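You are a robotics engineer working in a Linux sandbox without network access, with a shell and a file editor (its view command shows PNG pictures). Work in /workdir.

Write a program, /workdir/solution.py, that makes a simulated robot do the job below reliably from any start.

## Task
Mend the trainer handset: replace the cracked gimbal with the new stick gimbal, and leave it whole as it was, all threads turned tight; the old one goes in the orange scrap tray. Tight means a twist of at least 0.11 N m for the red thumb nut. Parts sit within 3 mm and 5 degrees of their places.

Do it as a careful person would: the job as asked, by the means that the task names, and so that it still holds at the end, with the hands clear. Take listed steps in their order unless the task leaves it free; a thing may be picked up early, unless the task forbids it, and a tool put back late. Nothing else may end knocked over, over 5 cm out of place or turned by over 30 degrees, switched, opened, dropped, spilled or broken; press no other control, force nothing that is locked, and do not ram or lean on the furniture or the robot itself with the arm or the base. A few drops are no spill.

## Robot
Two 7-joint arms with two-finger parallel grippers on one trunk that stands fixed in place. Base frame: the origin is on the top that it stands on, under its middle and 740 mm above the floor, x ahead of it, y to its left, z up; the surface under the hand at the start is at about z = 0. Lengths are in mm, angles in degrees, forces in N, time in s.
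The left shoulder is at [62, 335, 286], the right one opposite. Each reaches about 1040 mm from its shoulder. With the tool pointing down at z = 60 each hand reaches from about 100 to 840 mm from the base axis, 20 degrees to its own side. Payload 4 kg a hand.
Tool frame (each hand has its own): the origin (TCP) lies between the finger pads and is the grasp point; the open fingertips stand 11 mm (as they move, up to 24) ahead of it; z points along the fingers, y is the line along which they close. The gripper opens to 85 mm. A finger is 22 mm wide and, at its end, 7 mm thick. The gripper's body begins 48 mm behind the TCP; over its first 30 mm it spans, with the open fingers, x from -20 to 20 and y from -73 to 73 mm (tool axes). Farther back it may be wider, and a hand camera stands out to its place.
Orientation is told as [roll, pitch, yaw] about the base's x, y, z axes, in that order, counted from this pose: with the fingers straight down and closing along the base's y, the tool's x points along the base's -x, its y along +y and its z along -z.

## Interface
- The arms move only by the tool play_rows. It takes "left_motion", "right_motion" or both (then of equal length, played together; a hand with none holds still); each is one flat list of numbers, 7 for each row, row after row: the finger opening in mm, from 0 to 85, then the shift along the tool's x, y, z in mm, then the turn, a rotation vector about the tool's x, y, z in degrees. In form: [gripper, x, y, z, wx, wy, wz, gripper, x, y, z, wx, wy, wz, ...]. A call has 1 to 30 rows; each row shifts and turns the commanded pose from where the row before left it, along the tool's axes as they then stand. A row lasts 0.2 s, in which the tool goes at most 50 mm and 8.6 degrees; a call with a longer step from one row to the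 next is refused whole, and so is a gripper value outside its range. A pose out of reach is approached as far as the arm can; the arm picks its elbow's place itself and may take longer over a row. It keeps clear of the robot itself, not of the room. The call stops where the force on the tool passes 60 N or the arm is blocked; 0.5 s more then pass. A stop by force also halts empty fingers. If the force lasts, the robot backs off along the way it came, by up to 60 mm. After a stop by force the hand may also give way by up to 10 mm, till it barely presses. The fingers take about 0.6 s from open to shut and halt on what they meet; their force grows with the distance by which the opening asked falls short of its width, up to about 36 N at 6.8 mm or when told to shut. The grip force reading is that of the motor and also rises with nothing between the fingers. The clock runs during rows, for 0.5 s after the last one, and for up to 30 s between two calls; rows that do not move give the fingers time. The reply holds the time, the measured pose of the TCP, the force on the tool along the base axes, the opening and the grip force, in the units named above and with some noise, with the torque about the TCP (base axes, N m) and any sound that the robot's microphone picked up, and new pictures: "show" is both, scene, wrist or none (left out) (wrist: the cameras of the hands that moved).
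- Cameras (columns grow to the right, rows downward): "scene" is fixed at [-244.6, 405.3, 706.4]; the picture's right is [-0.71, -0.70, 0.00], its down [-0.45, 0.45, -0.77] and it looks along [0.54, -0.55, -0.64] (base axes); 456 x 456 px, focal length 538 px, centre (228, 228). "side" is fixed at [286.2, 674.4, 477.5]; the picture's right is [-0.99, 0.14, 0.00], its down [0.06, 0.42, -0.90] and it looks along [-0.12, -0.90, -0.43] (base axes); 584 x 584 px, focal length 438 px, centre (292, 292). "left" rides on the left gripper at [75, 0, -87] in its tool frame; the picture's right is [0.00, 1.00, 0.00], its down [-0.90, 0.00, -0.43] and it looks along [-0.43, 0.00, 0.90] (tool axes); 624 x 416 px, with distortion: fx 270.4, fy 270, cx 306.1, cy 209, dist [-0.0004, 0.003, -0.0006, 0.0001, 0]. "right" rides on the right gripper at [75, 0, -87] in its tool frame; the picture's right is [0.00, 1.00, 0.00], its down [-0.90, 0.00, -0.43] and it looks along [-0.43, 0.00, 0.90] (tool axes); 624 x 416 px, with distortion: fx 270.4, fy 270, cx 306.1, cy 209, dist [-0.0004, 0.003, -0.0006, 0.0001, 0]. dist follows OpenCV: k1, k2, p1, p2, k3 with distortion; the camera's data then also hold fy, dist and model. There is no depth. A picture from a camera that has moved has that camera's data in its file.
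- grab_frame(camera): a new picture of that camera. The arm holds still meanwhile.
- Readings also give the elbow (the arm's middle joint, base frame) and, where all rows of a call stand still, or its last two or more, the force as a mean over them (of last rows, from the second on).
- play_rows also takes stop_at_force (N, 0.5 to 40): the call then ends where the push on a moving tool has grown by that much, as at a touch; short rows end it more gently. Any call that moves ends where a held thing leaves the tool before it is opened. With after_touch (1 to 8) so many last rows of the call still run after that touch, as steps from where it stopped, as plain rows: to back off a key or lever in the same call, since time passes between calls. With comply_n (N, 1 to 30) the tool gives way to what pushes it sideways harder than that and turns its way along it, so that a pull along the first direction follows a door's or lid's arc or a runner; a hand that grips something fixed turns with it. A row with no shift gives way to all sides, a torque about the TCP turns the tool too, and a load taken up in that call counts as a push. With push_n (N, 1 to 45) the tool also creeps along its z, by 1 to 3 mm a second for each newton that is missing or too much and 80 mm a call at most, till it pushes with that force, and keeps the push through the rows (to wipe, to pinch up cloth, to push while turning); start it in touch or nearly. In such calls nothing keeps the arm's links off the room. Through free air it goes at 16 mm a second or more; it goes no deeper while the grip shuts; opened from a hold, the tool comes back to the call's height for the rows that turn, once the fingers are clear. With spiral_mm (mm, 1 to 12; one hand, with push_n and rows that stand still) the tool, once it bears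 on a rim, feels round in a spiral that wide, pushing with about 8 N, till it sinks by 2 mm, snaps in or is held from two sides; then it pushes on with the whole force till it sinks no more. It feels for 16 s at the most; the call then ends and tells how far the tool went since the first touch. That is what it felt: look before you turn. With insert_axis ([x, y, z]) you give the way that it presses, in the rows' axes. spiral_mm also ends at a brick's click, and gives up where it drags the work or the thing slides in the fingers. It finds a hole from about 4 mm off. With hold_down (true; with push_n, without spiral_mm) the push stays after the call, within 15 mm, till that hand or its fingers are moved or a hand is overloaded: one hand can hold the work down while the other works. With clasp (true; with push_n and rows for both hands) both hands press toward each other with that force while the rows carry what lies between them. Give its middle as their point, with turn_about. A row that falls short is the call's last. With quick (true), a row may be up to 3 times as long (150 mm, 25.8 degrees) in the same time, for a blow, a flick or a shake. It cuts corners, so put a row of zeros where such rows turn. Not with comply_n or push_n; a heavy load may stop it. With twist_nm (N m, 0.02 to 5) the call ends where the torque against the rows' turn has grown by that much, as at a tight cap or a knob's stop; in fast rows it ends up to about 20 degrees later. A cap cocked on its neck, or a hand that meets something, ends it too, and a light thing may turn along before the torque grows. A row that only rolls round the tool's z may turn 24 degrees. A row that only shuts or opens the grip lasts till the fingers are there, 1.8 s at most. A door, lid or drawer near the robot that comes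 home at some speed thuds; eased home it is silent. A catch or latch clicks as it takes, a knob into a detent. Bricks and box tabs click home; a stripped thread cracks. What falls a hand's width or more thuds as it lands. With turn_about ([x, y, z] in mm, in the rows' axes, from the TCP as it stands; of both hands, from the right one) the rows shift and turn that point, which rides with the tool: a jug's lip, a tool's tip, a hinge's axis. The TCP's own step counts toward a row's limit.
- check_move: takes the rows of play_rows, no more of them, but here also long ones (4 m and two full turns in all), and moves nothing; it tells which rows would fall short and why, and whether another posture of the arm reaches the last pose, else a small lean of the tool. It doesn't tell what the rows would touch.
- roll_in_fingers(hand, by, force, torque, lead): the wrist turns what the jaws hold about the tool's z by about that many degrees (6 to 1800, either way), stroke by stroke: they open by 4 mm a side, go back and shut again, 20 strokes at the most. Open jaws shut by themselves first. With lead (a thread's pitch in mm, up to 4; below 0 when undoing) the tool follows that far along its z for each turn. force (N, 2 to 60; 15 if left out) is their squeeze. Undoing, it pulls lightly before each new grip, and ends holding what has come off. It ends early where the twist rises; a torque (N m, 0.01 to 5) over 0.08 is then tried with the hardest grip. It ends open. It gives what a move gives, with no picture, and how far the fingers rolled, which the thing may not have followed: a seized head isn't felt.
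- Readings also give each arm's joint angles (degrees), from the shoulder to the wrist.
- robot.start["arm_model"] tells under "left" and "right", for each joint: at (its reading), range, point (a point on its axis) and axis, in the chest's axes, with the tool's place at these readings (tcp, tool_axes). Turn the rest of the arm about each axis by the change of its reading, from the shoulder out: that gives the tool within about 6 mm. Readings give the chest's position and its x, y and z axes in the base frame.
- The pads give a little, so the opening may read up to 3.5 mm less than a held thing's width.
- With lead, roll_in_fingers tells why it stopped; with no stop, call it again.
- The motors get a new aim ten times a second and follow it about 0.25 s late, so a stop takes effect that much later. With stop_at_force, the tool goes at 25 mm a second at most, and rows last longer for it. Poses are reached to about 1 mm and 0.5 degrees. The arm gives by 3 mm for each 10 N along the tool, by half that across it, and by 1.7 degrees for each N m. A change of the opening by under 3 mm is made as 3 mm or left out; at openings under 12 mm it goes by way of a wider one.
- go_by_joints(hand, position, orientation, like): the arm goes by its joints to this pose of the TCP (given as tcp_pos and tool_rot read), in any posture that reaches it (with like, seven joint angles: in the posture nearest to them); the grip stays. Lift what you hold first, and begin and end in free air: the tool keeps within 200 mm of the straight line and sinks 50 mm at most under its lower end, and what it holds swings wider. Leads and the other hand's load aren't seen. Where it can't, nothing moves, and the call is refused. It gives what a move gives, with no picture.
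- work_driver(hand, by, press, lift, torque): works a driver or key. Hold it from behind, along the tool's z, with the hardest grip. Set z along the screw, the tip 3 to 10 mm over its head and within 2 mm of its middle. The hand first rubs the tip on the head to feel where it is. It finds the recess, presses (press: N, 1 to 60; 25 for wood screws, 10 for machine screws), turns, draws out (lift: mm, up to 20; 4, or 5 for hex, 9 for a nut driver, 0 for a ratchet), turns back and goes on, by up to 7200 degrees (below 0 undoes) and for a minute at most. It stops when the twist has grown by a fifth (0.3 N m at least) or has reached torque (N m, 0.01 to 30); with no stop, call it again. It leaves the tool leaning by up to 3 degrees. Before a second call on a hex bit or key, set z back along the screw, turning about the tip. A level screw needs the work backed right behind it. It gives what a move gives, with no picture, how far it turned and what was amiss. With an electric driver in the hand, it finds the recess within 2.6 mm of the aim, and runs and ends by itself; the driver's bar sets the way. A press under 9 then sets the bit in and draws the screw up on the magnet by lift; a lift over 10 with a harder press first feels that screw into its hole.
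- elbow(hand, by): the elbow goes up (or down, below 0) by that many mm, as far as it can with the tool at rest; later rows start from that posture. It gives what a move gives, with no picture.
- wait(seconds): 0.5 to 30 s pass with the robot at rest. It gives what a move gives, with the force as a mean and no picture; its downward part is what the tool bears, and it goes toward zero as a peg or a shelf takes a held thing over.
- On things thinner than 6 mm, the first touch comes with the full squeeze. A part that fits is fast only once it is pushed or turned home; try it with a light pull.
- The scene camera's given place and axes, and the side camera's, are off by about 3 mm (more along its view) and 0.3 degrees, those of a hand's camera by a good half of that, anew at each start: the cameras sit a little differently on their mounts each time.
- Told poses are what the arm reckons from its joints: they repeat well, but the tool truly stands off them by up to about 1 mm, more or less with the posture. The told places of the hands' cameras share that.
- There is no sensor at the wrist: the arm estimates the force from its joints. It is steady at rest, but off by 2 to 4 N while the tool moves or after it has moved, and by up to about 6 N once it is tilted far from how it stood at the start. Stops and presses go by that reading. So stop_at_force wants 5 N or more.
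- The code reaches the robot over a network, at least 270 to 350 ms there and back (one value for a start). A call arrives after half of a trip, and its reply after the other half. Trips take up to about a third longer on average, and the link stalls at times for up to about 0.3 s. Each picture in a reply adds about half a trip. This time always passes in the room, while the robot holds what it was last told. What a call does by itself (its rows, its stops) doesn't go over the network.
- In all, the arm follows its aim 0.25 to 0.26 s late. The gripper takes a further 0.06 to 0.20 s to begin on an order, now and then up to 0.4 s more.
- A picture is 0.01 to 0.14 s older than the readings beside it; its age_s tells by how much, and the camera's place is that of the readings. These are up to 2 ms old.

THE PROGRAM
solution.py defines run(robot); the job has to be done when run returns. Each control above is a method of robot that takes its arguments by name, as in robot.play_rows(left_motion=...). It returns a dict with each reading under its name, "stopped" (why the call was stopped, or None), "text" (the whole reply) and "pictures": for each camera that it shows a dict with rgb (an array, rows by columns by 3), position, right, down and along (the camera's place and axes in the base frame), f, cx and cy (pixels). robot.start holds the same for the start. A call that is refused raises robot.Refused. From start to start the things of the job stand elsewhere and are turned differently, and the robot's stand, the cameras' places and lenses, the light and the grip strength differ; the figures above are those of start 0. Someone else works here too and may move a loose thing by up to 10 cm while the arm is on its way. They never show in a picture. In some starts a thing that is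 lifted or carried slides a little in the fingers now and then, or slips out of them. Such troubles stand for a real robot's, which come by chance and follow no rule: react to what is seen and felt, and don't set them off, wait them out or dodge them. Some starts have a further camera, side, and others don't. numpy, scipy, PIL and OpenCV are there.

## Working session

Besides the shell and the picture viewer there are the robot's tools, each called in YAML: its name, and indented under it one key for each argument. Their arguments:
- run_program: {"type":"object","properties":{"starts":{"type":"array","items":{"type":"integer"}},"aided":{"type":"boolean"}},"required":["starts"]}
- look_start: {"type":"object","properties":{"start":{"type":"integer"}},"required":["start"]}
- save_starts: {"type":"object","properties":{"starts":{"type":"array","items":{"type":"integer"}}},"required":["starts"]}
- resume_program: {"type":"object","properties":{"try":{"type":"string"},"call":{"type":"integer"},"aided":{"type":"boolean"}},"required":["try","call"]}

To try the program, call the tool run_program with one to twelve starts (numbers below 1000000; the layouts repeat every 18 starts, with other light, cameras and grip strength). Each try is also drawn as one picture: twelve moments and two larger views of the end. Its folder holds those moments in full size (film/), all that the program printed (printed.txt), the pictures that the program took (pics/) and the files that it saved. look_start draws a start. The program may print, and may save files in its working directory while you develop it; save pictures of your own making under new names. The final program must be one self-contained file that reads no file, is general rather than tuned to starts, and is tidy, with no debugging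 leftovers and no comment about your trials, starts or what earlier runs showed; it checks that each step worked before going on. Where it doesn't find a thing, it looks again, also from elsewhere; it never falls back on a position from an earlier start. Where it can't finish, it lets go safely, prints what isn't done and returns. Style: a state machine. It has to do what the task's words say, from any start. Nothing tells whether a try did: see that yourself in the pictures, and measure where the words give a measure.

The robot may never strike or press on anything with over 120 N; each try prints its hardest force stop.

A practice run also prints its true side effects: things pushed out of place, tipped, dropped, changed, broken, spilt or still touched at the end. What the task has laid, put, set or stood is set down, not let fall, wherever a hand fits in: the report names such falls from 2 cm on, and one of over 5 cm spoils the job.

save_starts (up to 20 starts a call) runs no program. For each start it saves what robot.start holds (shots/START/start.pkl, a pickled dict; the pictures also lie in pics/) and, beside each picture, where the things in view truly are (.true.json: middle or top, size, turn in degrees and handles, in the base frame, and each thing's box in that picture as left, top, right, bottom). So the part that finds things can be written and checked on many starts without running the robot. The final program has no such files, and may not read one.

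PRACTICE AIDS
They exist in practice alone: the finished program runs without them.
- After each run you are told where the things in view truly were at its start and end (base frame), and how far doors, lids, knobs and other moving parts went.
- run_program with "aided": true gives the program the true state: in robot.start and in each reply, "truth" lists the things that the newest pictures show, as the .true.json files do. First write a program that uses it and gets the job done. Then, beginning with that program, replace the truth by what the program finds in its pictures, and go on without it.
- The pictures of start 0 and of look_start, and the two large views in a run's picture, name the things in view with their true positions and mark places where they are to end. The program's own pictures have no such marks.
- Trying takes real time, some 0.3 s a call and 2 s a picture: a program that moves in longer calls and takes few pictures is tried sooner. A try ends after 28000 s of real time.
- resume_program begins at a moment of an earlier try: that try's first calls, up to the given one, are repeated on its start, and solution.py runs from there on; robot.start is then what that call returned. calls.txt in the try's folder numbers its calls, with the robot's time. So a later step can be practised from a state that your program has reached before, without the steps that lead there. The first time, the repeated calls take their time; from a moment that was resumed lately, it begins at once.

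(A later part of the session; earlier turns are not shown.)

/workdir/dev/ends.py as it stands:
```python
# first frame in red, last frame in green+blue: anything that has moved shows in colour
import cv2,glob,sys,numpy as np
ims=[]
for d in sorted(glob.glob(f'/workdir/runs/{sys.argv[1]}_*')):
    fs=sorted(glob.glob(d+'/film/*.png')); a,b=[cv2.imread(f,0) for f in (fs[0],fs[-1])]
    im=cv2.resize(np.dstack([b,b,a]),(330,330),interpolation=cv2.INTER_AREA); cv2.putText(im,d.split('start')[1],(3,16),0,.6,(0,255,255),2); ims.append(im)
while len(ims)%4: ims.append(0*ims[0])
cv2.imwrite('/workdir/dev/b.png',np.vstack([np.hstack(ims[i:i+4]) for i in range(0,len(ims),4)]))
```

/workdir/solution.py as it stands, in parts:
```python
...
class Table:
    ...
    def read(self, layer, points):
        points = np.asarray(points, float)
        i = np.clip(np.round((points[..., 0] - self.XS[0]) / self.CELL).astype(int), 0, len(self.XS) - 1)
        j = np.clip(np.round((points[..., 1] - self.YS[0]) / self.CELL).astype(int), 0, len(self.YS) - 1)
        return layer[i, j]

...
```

run_program:
  starts: [72,73,75,76,77,78,79,80,81,82,83,84]
  aided: false

```text
start 72: the program ran to its end; ended at 1237 s after 685 calls; force stops 0; side effects: none; picture: runs/034_start72/film.png
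truly, at the start (base frame, mm): blue handset body middle [265.0, -69.0, 27.0], turned -40.0 degrees; stick gimbal middle [221.0, -49.0, 40.0], turned -40.0 degrees; stick gimbal middle [85.0, 73.0, 26.0], turned 155.0 degrees; handset faceplate middle [257.0, -80.0, 48.0], turned -40.0 degrees; red thumb nut middle [224.0, -118.0, 48.0], turned -40.0 degrees; red thumb nut middle [290.0, -41.0, 48.0], turned -40.0 degrees; cracked gimbal middle [292.0, -110.0, 40.0], turned -40.0 degrees; orange scrap tray top [335.0, -306.0, 4.0], turned 101.0 degrees; leaflet middle [543.0, 10.0, 133.0], turned -91.0 degrees; orange scrap tray middle [335.0, -306.0, 15.0], turned -79.0 degrees
truly, at the end (base frame, mm): blue handset body middle [265.0, -67.0, 27.0], turned -48.0 degrees; stick gimbal middle [224.0, -41.0, 40.0], turned -48.0 degrees; stick gimbal middle [286.0, -111.0, 40.0], turned 42.0 degrees; handset faceplate middle [255.0, -76.0, 48.0], turned -48.0 degrees; red thumb nut middle [216.0, -110.0, 48.0], turned 106.0 degrees; red thumb nut middle [293.0, -42.0, 48.0], turned 120.0 degrees; cracked gimbal middle [335.0, -306.0, 30.0], turned -79.0 degrees; orange scrap tray top [335.0, -306.0, 4.0], turned 101.0 degrees
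The handset is mended.

start 73: the program ran to its end; ended at 1237 s after 760 calls; force stops 0; side effects: none; picture: runs/034_start73/film.png
truly, at the start (base frame, mm): blue handset body middle [207.0, -27.0, 27.0], turned -91.0 degrees; stick gimbal middle [194.0, 20.0, 40.0], turned -91.0 degrees; stick gimbal middle [342.0, 103.0, 26.0], turned -85.0 degrees; handset faceplate middle [193.0, -27.0, 48.0], turned -91.0 degrees; red thumb nut middle [142.0, -26.0, 48.0], turned -91.0 degrees; red thumb nut middle [244.0, -27.0, 48.0], turned -91.0 degrees; cracked gimbal middle [193.0, -74.0, 40.0], turned -91.0 degrees; orange scrap tray top [221.0, -295.0, 4.0], turned 52.0 degrees; leaflet middle [594.0, -93.0, 133.0], turned -97.0 degrees; orange scrap tray middle [221.0, -295.0, 15.0], turned -128.0 degrees
truly, at the end (base frame, mm): blue handset body middle [207.0, -24.0, 27.0], turned -91.0 degrees; stick gimbal middle [194.0, 23.0, 40.0], turned -91.0 degrees; stick gimbal middle [192.0, -71.0, 40.0], turned -91.0 degrees; handset faceplate middle [193.0, -24.0, 48.0], turned -91.0 degrees; red thumb nut middle [142.0, -23.0, 48.0], turned 104.0 degrees; red thumb nut middle [244.0, -24.0, 48.0], turned 51.0 degrees; cracked gimbal middle [221.0, -294.0, 30.0], turned -83.0 degrees; orange scrap tray top [221.0, -295.0, 4.0], turned 52.0 degrees
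The handset is mended.

start 75: the program ran to its end; ended at 1526 s after 814 calls; force stops 0; side effects: none; picture: runs/034_start75/film.png
truly, at the start (base frame, mm): blue handset body middle [204.0, 162.0, 27.0], turned -110.0 degrees; stick gimbal middle [207.0, 211.0, 40.0], turned -110.0 degrees; stick gimbal middle [148.0, 345.0, 26.0], turned 12.0 degrees; handset faceplate middle [191.0, 167.0, 48.0], turned -110.0 degrees; red thumb nut middle [143.0, 184.0, 48.0], turned -110.0 degrees; red thumb nut middle [239.0, 149.0, 48.0], turned -110.0 degrees; cracked gimbal middle [175.0, 122.0, 40.0], turned -110.0 degrees; orange scrap tray top [187.0, -193.0, 4.0], turned 111.0 degrees; leaflet middle [531.0, 208.0, 133.0], turned -97.0 degrees; orange scrap tray middle [187.0, -193.0, 15.0], turned -69.0 degrees
truly, at the end (base frame, mm): blue handset body middle [203.0, 163.0, 27.0], turned -110.0 degrees; stick gimbal middle [207.0, 212.0, 40.0], turned -110.0 degrees; stick gimbal middle [174.0, 124.0, 40.0], turned -20.0 degrees; handset faceplate middle [191.0, 168.0, 48.0], turned -110.0 degrees; red thumb nut middle [143.0, 186.0, 48.0], turned 87.0 degrees; red thumb nut middle [239.0, 150.0, 48.0], turned 41.0 degrees; cracked gimbal middle [187.0, -193.0, 30.0], turned -114.0 degrees; orange scrap tray top [187.0, -193.0, 4.0], turned 111.0 degrees
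SCRAP_OLD: something has slipped out of the left hand
The handset is mended.

start 76: the program ran to its end; ended at 1252 s after 710 calls; force stops 0; side effects: none; picture: runs/034_start76/film.png
truly, at the start (base frame, mm): blue handset body middle [199.0, 32.0, 27.0], turned -106.0 degrees; stick gimbal middle [199.0, 81.0, 40.0], turned -106.0 degrees; stick gimbal middle [262.0, 230.0, 26.0], turned -16.0 degrees; handset faceplate middle [186.0, 36.0, 48.0], turned -106.0 degrees; red thumb nut middle [137.0, 50.0, 48.0], turned -106.0 degrees; red thumb nut middle [235.0, 21.0, 48.0], turned -106.0 degrees; cracked gimbal middle [173.0, -9.0, 40.0], turned -106.0 degrees; orange scrap tray top [191.0, -170.0, 4.0], turned 120.0 degrees; leaflet middle [497.0, -7.0, 133.0], turned -94.0 degrees; orange scrap tray middle [191.0, -170.0, 15.0], turned -60.0 degrees
truly, at the end (base frame, mm): blue handset body middle [197.0, 30.0, 27.0], turned -106.0 degrees; stick gimbal middle [197.0, 79.0, 40.0], turned -106.0 degrees; stick gimbal middle [171.0, -11.0, 40.0], turned -106.0 degrees; handset faceplate middle [184.0, 34.0, 48.0], turned -106.0 degrees; red thumb nut middle [135.0, 48.0, 48.0], turned 37.0 degrees; red thumb nut middle [233.0, 20.0, 48.0], turned 67.0 degrees; cracked gimbal middle [190.0, -169.0, 30.0], turned -105.0 degrees; orange scrap tray top [191.0, -170.0, 4.0], turned 120.0 degrees
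The handset is mended.

start 77: the program ran to its end; ended at 1112 s after 630 calls; force stops 0; side effects: none; picture: runs/034_start77/film.png
truly, at the start (base frame, mm): blue handset body middle [289.0, 16.0, 27.0], turned -68.0 degrees; stick gimbal middle [259.0, 54.0, 40.0], turned -68.0 degrees; stick gimbal middle [120.0, 96.0, 26.0], turned -51.0 degrees; handset faceplate middle [276.0, 11.0, 48.0], turned -68.0 degrees; red thumb nut middle [229.0, -8.0, 48.0], turned -68.0 degrees; red thumb nut middle [324.0, 30.0, 48.0], turned -68.0 degrees; cracked gimbal middle [294.0, -33.0, 40.0], turned -68.0 degrees; orange scrap tray top [317.0, -227.0, 4.0], turned 87.0 degrees; leaflet middle [551.0, 115.0, 133.0], turned -86.0 degrees; orange scrap tray middle [317.0, -227.0, 15.0], turned -93.0 degrees
truly, at the end (base frame, mm): blue handset body middle [291.0, 17.0, 27.0], turned -79.0 degrees; stick gimbal middle [268.0, 61.0, 40.0], turned -79.0 degrees; stick gimbal middle [286.0, -31.0, 40.0], turned -79.0 degrees; handset faceplate middle [278.0, 15.0, 48.0], turned -79.0 degrees; red thumb nut middle [227.0, 5.0, 48.0], turned 61.0 degrees; red thumb nut middle [327.0, 24.0, 48.0], turned 60.0 degrees; cracked gimbal middle [317.0, -227.0, 30.0], turned -94.0 degrees; orange scrap tray top [317.0, -227.0, 4.0], turned 87.0 degrees
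The handset is mended.

start 78: the program ran to its end; ended at 1356 s after 795 calls; force stops 0; side effects: none; picture: runs/034_start78/film.png
truly, at the start (base frame, mm): blue handset body middle [225.0, -450.0, 27.0], turned 14.0 degrees; stick gimbal middle [183.0, -474.0, 40.0], turned 14.0 degrees; stick gimbal middle [235.0, -71.0, 26.0], turned -62.0 degrees; handset faceplate middle [228.0, -463.0, 48.0], turned 14.0 degrees; red thumb nut middle [241.0, -512.0, 48.0], turned 14.0 degrees; red thumb nut middle [216.0, -413.0, 48.0], turned 14.0 degrees; cracked gimbal middle [274.0, -451.0, 40.0], turned 14.0 degrees; orange scrap tray top [481.0, -368.0, 4.0], turned 107.0 degrees; leaflet middle [479.0, -73.0, 133.0], turned -50.0 degrees; orange scrap tray middle [481.0, -368.0, 15.0], turned -73.0 degrees
truly, at the end (base frame, mm): blue handset body middle [227.0, -450.0, 27.0], turned 14.0 degrees; stick gimbal middle [185.0, -475.0, 40.0], turned 14.0 degrees; stick gimbal middle [275.0, -452.0, 40.0], turned -166.0 degrees; handset faceplate middle [230.0, -463.0, 48.0], turned 14.0 degrees; red thumb nut middle [242.0, -513.0, 48.0], turned -113.0 degrees; red thumb nut middle [218.0, -414.0, 48.0], turned -54.0 degrees; cracked gimbal middle [482.0, -367.0, 30.0], turned 17.0 degrees; orange scrap tray top [481.0, -368.0, 4.0], turned 107.0 degrees
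LIFT_PLATE: something has slipped out of the right hand
SCRAP_OLD: the scrap tray has moved
The handset is mended.

start 79: the program ran to its end; ended at 1456 s after 759 calls; force stops 0; side effects: none; picture: runs/034_start79/film.png
truly, at the start (base frame, mm): blue handset body middle [209.0, 5.0, 27.0], turned -38.0 degrees; stick gimbal middle [163.0, 24.0, 40.0], turned -38.0 degrees; stick gimbal middle [258.0, 288.0, 26.0], turned 158.0 degrees; handset faceplate middle [200.0, -5.0, 48.0], turned -38.0 degrees; red thumb nut middle [169.0, -45.0, 48.0], turned -38.0 degrees; red thumb nut middle [232.0, 35.0, 48.0], turned -38.0 degrees; cracked gimbal middle [237.0, -34.0, 40.0], turned -38.0 degrees; orange scrap tray top [295.0, -251.0, 4.0], turned 128.0 degrees; leaflet middle [553.0, 75.0, 133.0], turned -96.0 degrees; orange scrap tray middle [295.0, -251.0, 15.0], turned -52.0 degrees
truly, at the end (base frame, mm): blue handset body middle [225.0, 21.0, 27.0], turned -41.0 degrees; stick gimbal middle [181.0, 41.0, 40.0], turned -40.0 degrees; stick gimbal middle [252.0, -20.0, 40.0], turned 49.0 degrees; handset faceplate middle [216.0, 11.0, 48.0], turned -41.0 degrees; red thumb nut middle [183.0, -28.0, 48.0], turned 82.0 degrees; red thumb nut middle [249.0, 49.0, 48.0], turned 61.0 degrees; cracked gimbal middle [293.0, -252.0, 30.0], turned -52.0 degrees; orange scrap tray top [295.0, -251.0, 4.0], turned 128.0 degrees
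SCRAP_OLD: something has slipped out of the right hand
The handset is mended.

start 80: the program ran to its end; ended at 1309 s after 676 calls; force stops 0; side effects: none; picture: runs/034_start80/film.png
truly, at the start (base frame, mm): blue handset body middle [290.0, 80.0, 27.0], turned -120.0 degrees; stick gimbal middle [302.0, 127.0, 40.0], turned -120.0 degrees; stick gimbal middle [247.0, 243.0, 26.0], turned 105.0 degrees; handset faceplate middle [278.0, 87.0, 48.0], turned -120.0 degrees; red thumb nut middle [234.0, 112.0, 48.0], turned -120.0 degrees; red thumb nut middle [322.0, 61.0, 48.0], turned -120.0 degrees; cracked gimbal middle [255.0, 46.0, 40.0], turned -120.0 degrees; orange scrap tray top [250.0, -173.0, 4.0], turned 118.0 degrees; leaflet middle [578.0, 71.0, 133.0], turned -91.0 degrees; orange scrap tray middle [250.0, -173.0, 15.0], turned -62.0 degrees
truly, at the end (base frame, mm): blue handset body middle [291.0, 84.0, 27.0], turned -134.0 degrees; stick gimbal middle [314.0, 128.0, 40.0], turned -134.0 degrees; stick gimbal middle [248.0, 60.0, 40.0], turned 46.0 degrees; handset faceplate middle [282.0, 94.0, 48.0], turned -134.0 degrees; red thumb nut middle [245.0, 129.0, 48.0], turned 26.0 degrees; red thumb nut middle [318.0, 58.0, 48.0], turned -26.0 degrees; cracked gimbal middle [251.0, -172.0, 30.0], turned -152.0 degrees; orange scrap tray top [250.0, -173.0, 4.0], turned 118.0 degrees
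LIFT_PLATE: something has slipped out of the right hand
The handset is mended.

start 81: the program ran to its end; ended at 1194 s after 702 calls; force stops 0; side effects: none; picture: runs/034_start81/film.png
truly, at the start (base frame, mm): blue handset body middle [328.0, 126.0, 27.0], turned -97.0 degrees; stick gimbal middle [320.0, 174.0, 40.0], turned -97.0 degrees; stick gimbal middle [135.0, -22.0, 26.0], turned -58.0 degrees; handset faceplate middle [315.0, 127.0, 48.0], turned -97.0 degrees; red thumb nut middle [264.0, 134.0, 48.0], turned -97.0 degrees; red thumb nut middle [365.0, 121.0, 48.0], turned -97.0 degrees; cracked gimbal middle [309.0, 81.0, 40.0], turned -97.0 degrees; orange scrap tray top [220.0, -147.0, 4.0], turned 86.0 degrees; leaflet middle [543.0, 191.0, 133.0], turned -91.0 degrees; orange scrap tray middle [220.0, -147.0, 15.0], turned -94.0 degrees
truly, at the end (base frame, mm): blue handset body middle [324.0, 116.0, 27.0], turned -113.0 degrees; stick gimbal middle [330.0, 165.0, 40.0], turned -113.0 degrees; stick gimbal middle [293.0, 79.0, 40.0], turned -23.0 degrees; handset faceplate middle [312.0, 122.0, 48.0], turned -114.0 degrees; red thumb nut middle [265.0, 142.0, 48.0], turned 5.0 degrees; red thumb nut middle [358.0, 102.0, 48.0], turned 19.0 degrees; cracked gimbal middle [219.0, -147.0, 30.0], turned -94.0 degrees; orange scrap tray top [220.0, -147.0, 4.0], turned 86.0 degrees
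The handset is mended.

start 82: the program ran to its end; ended at 1200 s after 701 calls; force stops 0; side effects: none; picture: runs/034_start82/film.png
truly, at the start (base frame, mm): blue handset body middle [283.0, -60.0, 27.0], turned -129.0 degrees; stick gimbal middle [302.0, -15.0, 40.0], turned -129.0 degrees; stick gimbal middle [177.0, 120.0, 26.0], turned 65.0 degrees; handset faceplate middle [272.0, -52.0, 48.0], turned -129.0 degrees; red thumb nut middle [233.0, -20.0, 48.0], turned -129.0 degrees; red thumb nut middle [312.0, -83.0, 48.0], turned -129.0 degrees; cracked gimbal middle [243.0, -88.0, 40.0], turned -129.0 degrees; orange scrap tray top [252.0, -329.0, 4.0], turned 99.0 degrees; leaflet middle [548.0, -85.0, 133.0], turned -86.0 degrees; orange scrap tray middle [252.0, -329.0, 15.0], turned -81.0 degrees
truly, at the end (base frame, mm): blue handset body middle [283.0, -59.0, 27.0], turned -129.0 degrees; stick gimbal middle [301.0, -14.0, 40.0], turned -128.0 degrees; stick gimbal middle [243.0, -87.0, 40.0], turned 52.0 degrees; handset faceplate middle [273.0, -51.0, 48.0], turned -129.0 degrees; red thumb nut middle [233.0, -19.0, 48.0], turned 35.0 degrees; red thumb nut middle [312.0, -82.0, 48.0], turned 5.0 degrees; cracked gimbal middle [252.0, -329.0, 30.0], turned -126.0 degrees; orange scrap tray top [252.0, -329.0, 4.0], turned 99.0 degrees
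FIT_PLATE: the faceplate has slid in the fingers
The handset is mended.

start 83: the program ran to its end; ended at 1195 s after 709 calls; force stops 0; side effects: none; picture: runs/034_start83/film.png
truly, at the start (base frame, mm): blue handset body middle [226.0, -146.0, 27.0], turned -82.0 degrees; stick gimbal middle [206.0, -102.0, 40.0], turned -82.0 degrees; stick gimbal middle [236.0, 53.0, 26.0], turned 85.0 degrees; handset faceplate middle [213.0, -148.0, 48.0], turned -82.0 degrees; red thumb nut middle [162.0, -156.0, 48.0], turned -82.0 degrees; red thumb nut middle [263.0, -141.0, 48.0], turned -82.0 degrees; cracked gimbal middle [219.0, -195.0, 40.0], turned -82.0 degrees; orange scrap tray top [342.0, -347.0, 4.0], turned 67.0 degrees; leaflet middle [549.0, 60.0, 133.0], turned -107.0 degrees; orange scrap tray middle [342.0, -347.0, 15.0], turned -113.0 degrees
truly, at the end (base frame, mm): blue handset body middle [230.0, -139.0, 27.0], turned -98.0 degrees; stick gimbal middle [223.0, -91.0, 40.0], turned -98.0 degrees; stick gimbal middle [210.0, -184.0, 40.0], turned 82.0 degrees; handset faceplate middle [217.0, -138.0, 48.0], turned -98.0 degrees; red thumb nut middle [166.0, -130.0, 48.0], turned -171.0 degrees; red thumb nut middle [267.0, -144.0, 48.0], turned 22.0 degrees; cracked gimbal middle [344.0, -346.0, 30.0], turned -113.0 degrees; orange scrap tray top [342.0, -347.0, 4.0], turned 67.0 degrees
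The handset is mended.

start 84: the program ran to its end; ended at 1220 s after 683 calls; force stops 0; side effects: none; picture: runs/034_start84/film.png
truly, at the start (base frame, mm): blue handset body middle [289.0, 145.0, 27.0], turned -102.0 degrees; stick gimbal middle [286.0, 194.0, 40.0], turned -102.0 degrees; stick gimbal middle [167.0, 389.0, 26.0], turned 142.0 degrees; handset faceplate middle [276.0, 148.0, 48.0], turned -102.0 degrees; red thumb nut middle [226.0, 159.0, 48.0], turned -102.0 degrees; red thumb nut middle [326.0, 137.0, 48.0], turned -102.0 degrees; cracked gimbal middle [266.0, 102.0, 40.0], turned -102.0 degrees; orange scrap tray top [151.0, -130.0, 4.0], turned 97.0 degrees; leaflet middle [549.0, -20.0, 133.0], turned -103.0 degrees; orange scrap tray middle [151.0, -130.0, 15.0], turned -83.0 degrees
truly, at the end (base frame, mm): blue handset body middle [288.0, 145.0, 27.0], turned -102.0 degrees; stick gimbal middle [285.0, 194.0, 40.0], turned -102.0 degrees; stick gimbal middle [265.0, 102.0, 40.0], turned -12.0 degrees; handset faceplate middle [274.0, 148.0, 48.0], turned -102.0 degrees; red thumb nut middle [225.0, 158.0, 48.0], turned 31.0 degrees; red thumb nut middle [325.0, 137.0, 48.0], turned 86.0 degrees; cracked gimbal middle [151.0, -130.0, 30.0], turned -128.0 degrees; orange scrap tray top [151.0, -130.0, 4.0], turned 97.0 degrees
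The handset is mended.
```

```bash
cd /workdir && python dev/ends.py 034 && python - <<'E'
import numpy as np,math
# body, good gimbal, new/cracked gimbal, plate, nut, nut: (x,y,yaw) at start | at end, copied from the run's report
D={72:([(265,-69,-40),(221,-49,-40),(292,-110,-40),(257,-80,-40),(224,-118,0),(290,-41,0)],[(265,-67,-48),(224,-41,-48),(286,-111,42),(255,-76,-48),(216,-110,0),(293,-42,0)]),
73:([(207,-27,-91),(194,20,-91),(193,-74,-91),(193,-27,-91),(142,-26,0),(244,-27,0)],[(207,-24,-91),(194,23,-91),(192,-71,-91),(193,-24,-91),(142,-23,0),(244,-24,0)]),
75:([(204,162,-110),(207,211,-110),(175,122,-110),(191,167,-110),(143,184,0),(239,149,0)],[(203,163,-110),(207,212,-110),(174,124,-20),(191,168,-110),(143,186,0),(239,150,0)]),
76:([(199,32,-106),(199,81,-106),(173,-9,-106),(186,36,-106),(137,50,0),(235,21,0)],[(197,30,-106),(197,79,-106),(171,-11,-106),(184,34,-106),(135,48,0),(233,20,0)]),
77:([(289,16,-68),(259,54,-68),(294,-33,-68),(276,11,-68),(229,-8,0),(324,30,0)],[(291,17,-79),(268,61,-79),(286,-31,-79),(278,15,-79),(227,5,0),(327,24,0)]),
78:([(225,-450,14),(183,-474,14),(274,-451,14),(228,-463,14),(241,-512,0),(216,-413,0)],[(227,-450,14),(185,-475,14),(275,-452,-166),(230,-463,14),(242,-513,0),(218,-414,0)]),
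79:([(209,5,-38),(163,24,-38),(237,-34,-38),(200,-5,-38),(169,-45,0),(232,35,0)],[(225,21,-41),(181,41,-40),(252,-20,49),(216,11,-41),(183,-28,0),(249,49,0)]),
80:([(290,80,-120),(302,127,-120),(255,46,-120),(278,87,-120),(234,112,0),(322,61,0)],[(291,84,-134),(314,128,-134),(248,60,46),(282,94,-134),(245,129,0),(318,58,0)]),
81:([(328,126,-97),(320,174,-97),(309,81,-97),(315,127,-97),(264,134,0),(365,121,0)],[(324,116,-113),(330,165,-113),(293,79,-23),(312,122,-114),(265,142,0),(358,102,0)]),
82:([(283,-60,-129),(302,-15,-129),(243,-88,-129),(272,-52,-129),(233,-20,0),(312,-83,0)],[(283,-59,-129),(301,-14,-128),(243,-87,52),(273,-51,-129),(233,-19,0),(312,-82,0)]),
83:([(226,-146,-82),(206,-102,-82),(219,-195,-82),(213,-148,-82),(162,-156,0),(263,-141,0)],[(230,-139,-98),(223,-91,-98),(210,-184,82),(217,-138,-98),(166,-130,0),(267,-144,0)]),
84:([(289,145,-102),(286,194,-102),(266,102,-102),(276,148,-102),(226,159,0),(326,137,0)],[(288,145,-102),(285,194,-102),(265,102,-12),(274,148,-102),(225,158,0),(325,137,0)])}
def rel(L):
    b=L[0]; c=np.exp(-1j*math.radians(b[2])); return [((complex(p[0]-b[0],p[1]-b[1])*c),p[2]-b[2]) for p in L[1:]]
for n,(a,b) in D.items():
    A,B=rel(a),rel(b)
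    print(n,'worst offset %.1f mm'%max(abs(x[0]-y[0]) for x,y in zip(A,B)),'worst turn',max(abs((y[1]-x[1]+p/2)%p-p/2) for x,y,p in zip(A,B,(360,90,360))),'| body moved %.0f mm %d deg'%(math.hypot(a[0][0]-b[0][0],a[0][1]-b[0][1]),b[0][2]-a[0][2]))
E
for f in drive tighten turned_along regrip; do for s in runs/029_start0/solution.py solution.py; do python - $s $f <<'E'
import ast,sys,hashlib
t=ast.parse(open(sys.argv[1]).read()); n=[x for x in ast.walk(t) if isinstance(x,ast.FunctionDef) and x.name==sys.argv[2]][0]
print(sys.argv[2],hashlib.md5(ast.dump(n).encode()).hexdigest()[:8],end='  ')
E
done; echo; done; cmp solution.py runs/034_start84/solution.py && echo same
```

```text
72 worst offset 1.6 mm worst turn 0.0 | body moved 2 mm -8 deg
73 worst offset 1.0 mm worst turn 0.0 | body moved 3 mm 0 deg
75 worst offset 1.4 mm worst turn 0.0 | body moved 1 mm 0 deg
76 worst offset 1.0 mm worst turn 0.0 | body moved 3 mm 0 deg
77 worst offset 1.3 mm worst turn 0.0 | body moved 2 mm -11 deg
78 worst offset 1.4 mm worst turn 0.0 | body moved 2 mm 0 deg
79 worst offset 1.7 mm worst turn 1.0 | body moved 23 mm -3 deg
80 worst offset 1.3 mm worst turn 0.0 | body moved 4 mm -14 deg
81 worst offset 1.5 mm worst turn 1.0 | body moved 11 mm -16 deg
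82 worst offset 1.0 mm worst turn 1.0 | body moved 1 mm 0 deg
83 worst offset 1.0 mm worst turn 0.0 | body moved 8 mm -16 deg
84 worst offset 1.0 mm worst turn 0.0 | body moved 1 mm 0 deg
drive 352cf31c  drive 352cf31c  
tighten fbbbed03  tighten fbbbed03  
turned_along bc65d4e4  turned_along bc65d4e4  
regrip 7f6eb991  regrip 7f6eb991  
same
```

View /workdir/dev/b.png

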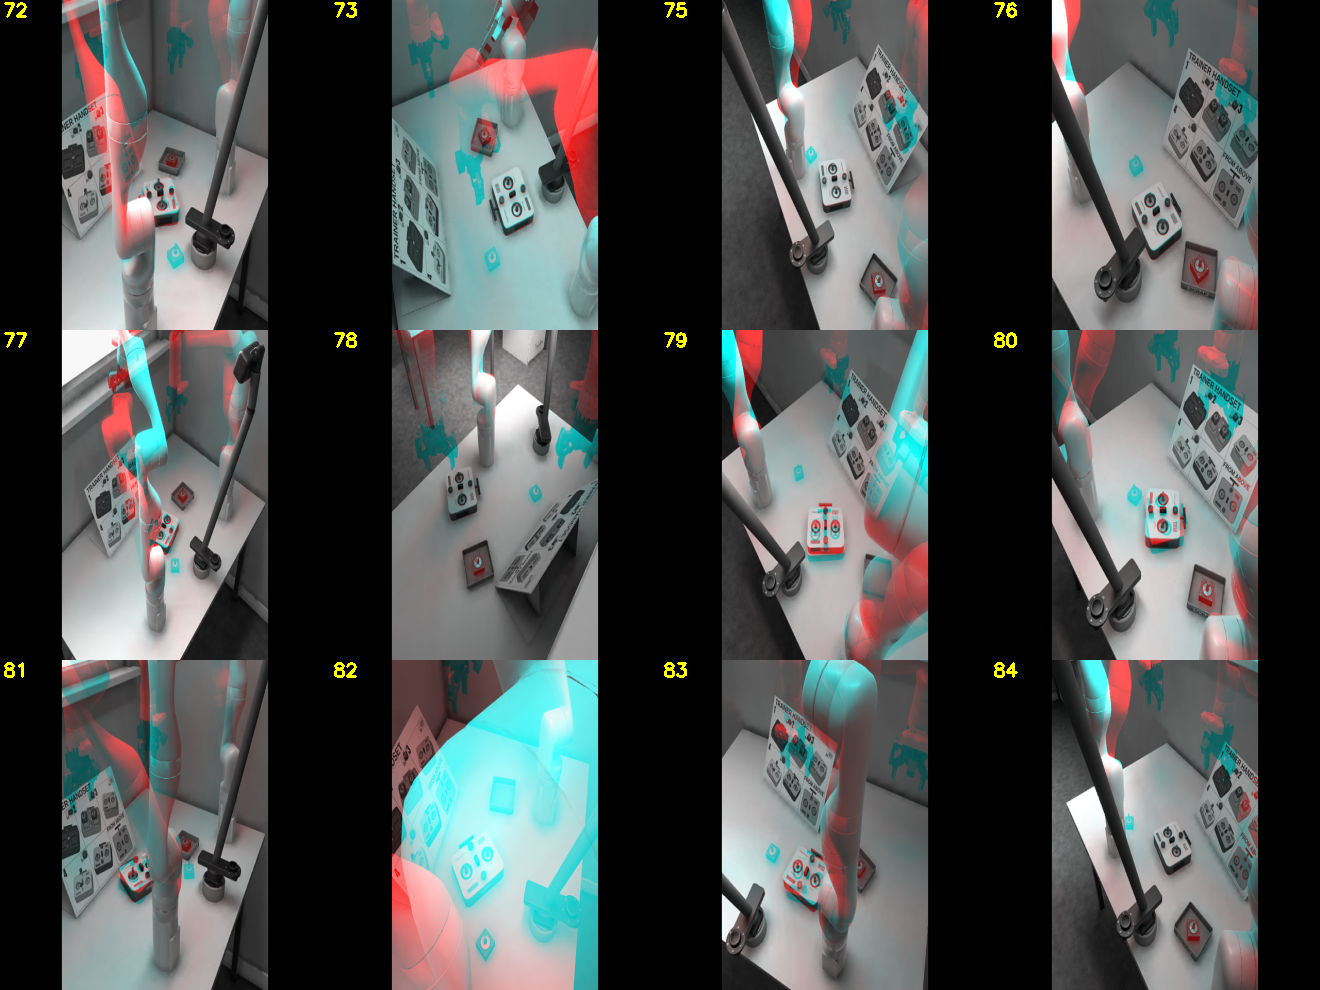

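View /workdir/runs/034_start79/film.png

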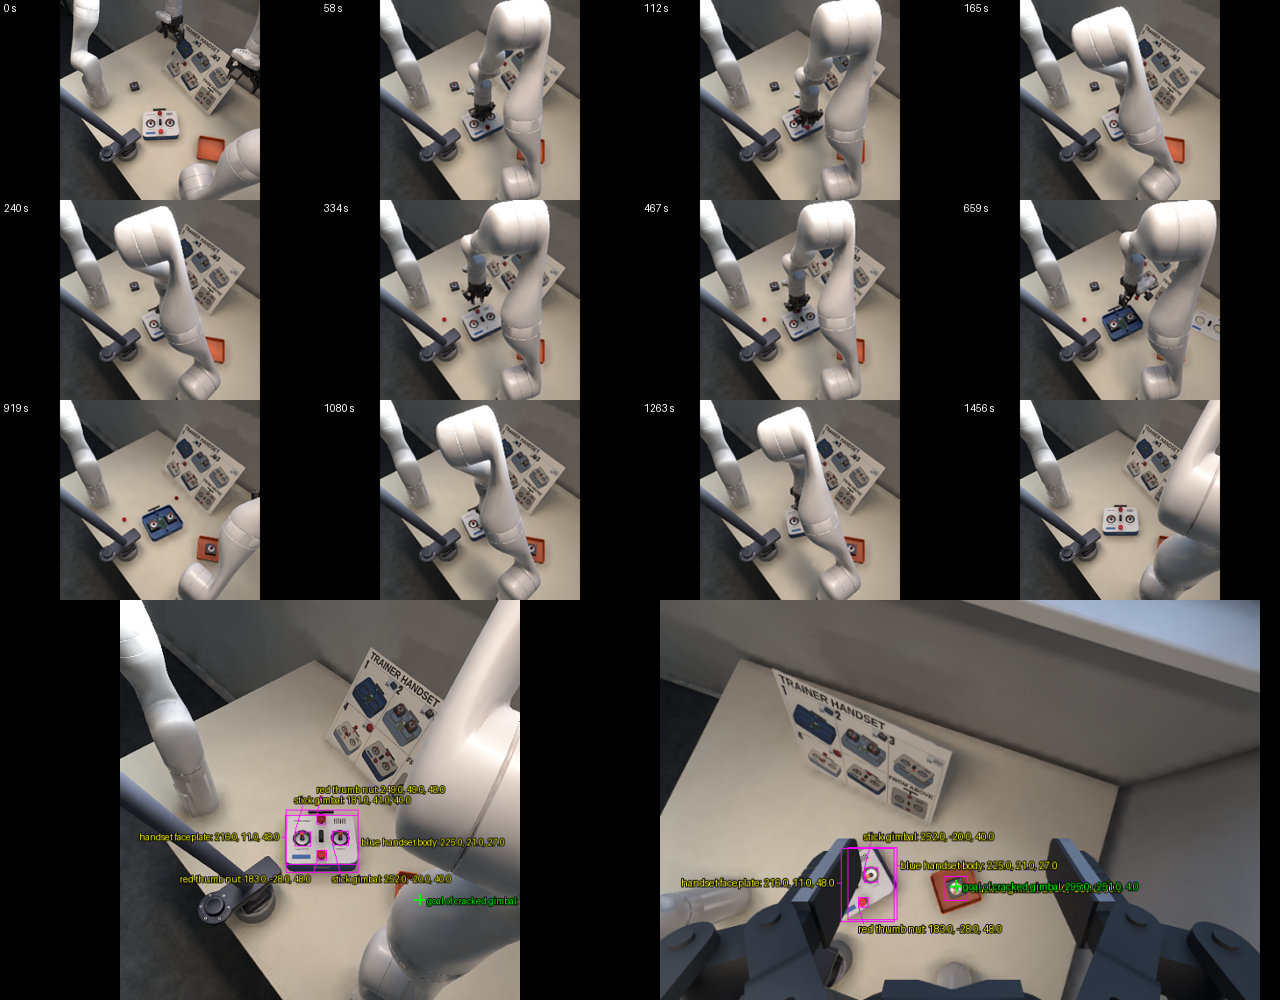

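View /workdir/runs/034_start82/film.png

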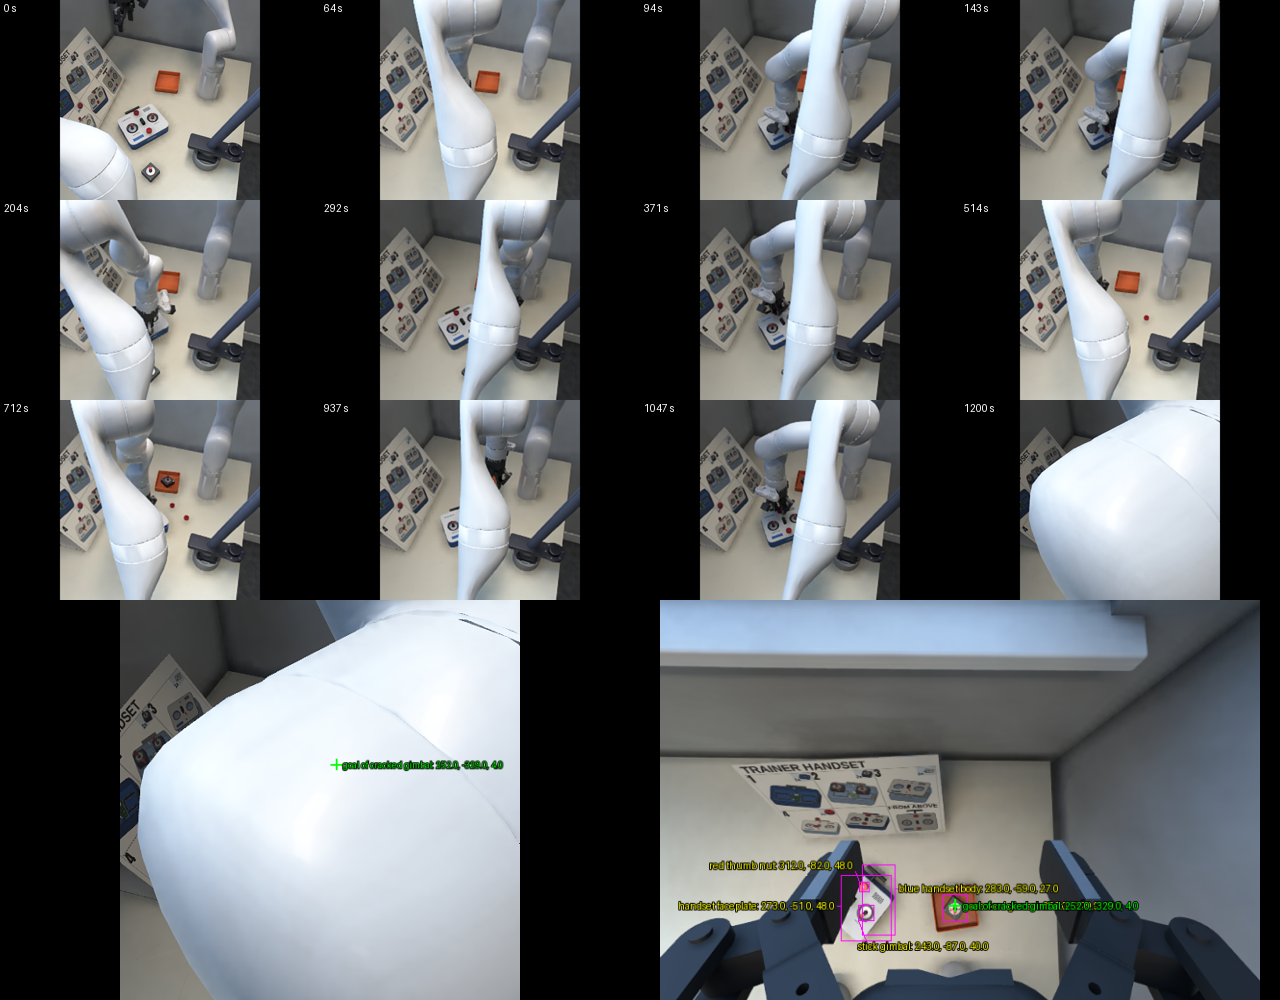

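```bash
cd /workdir && cmp solution.py runs/034_start82/solution.py && echo "final file = tested file"; grep -nE "open\(|imwrite|pickle|truth|shim" solution.py; grep -n "print(" solution.py; wc -l solution.py
```

```text
final file = tested file
1814:                print(f"{state.name}: {setback}")
1818:            print("The handset is mended.")
1826:            print(f"While letting go: {setback}")
1828:        print("Not done:", "; ".join(step.value for step in steps[steps.index(state):-1]))
2165 solution.py
```

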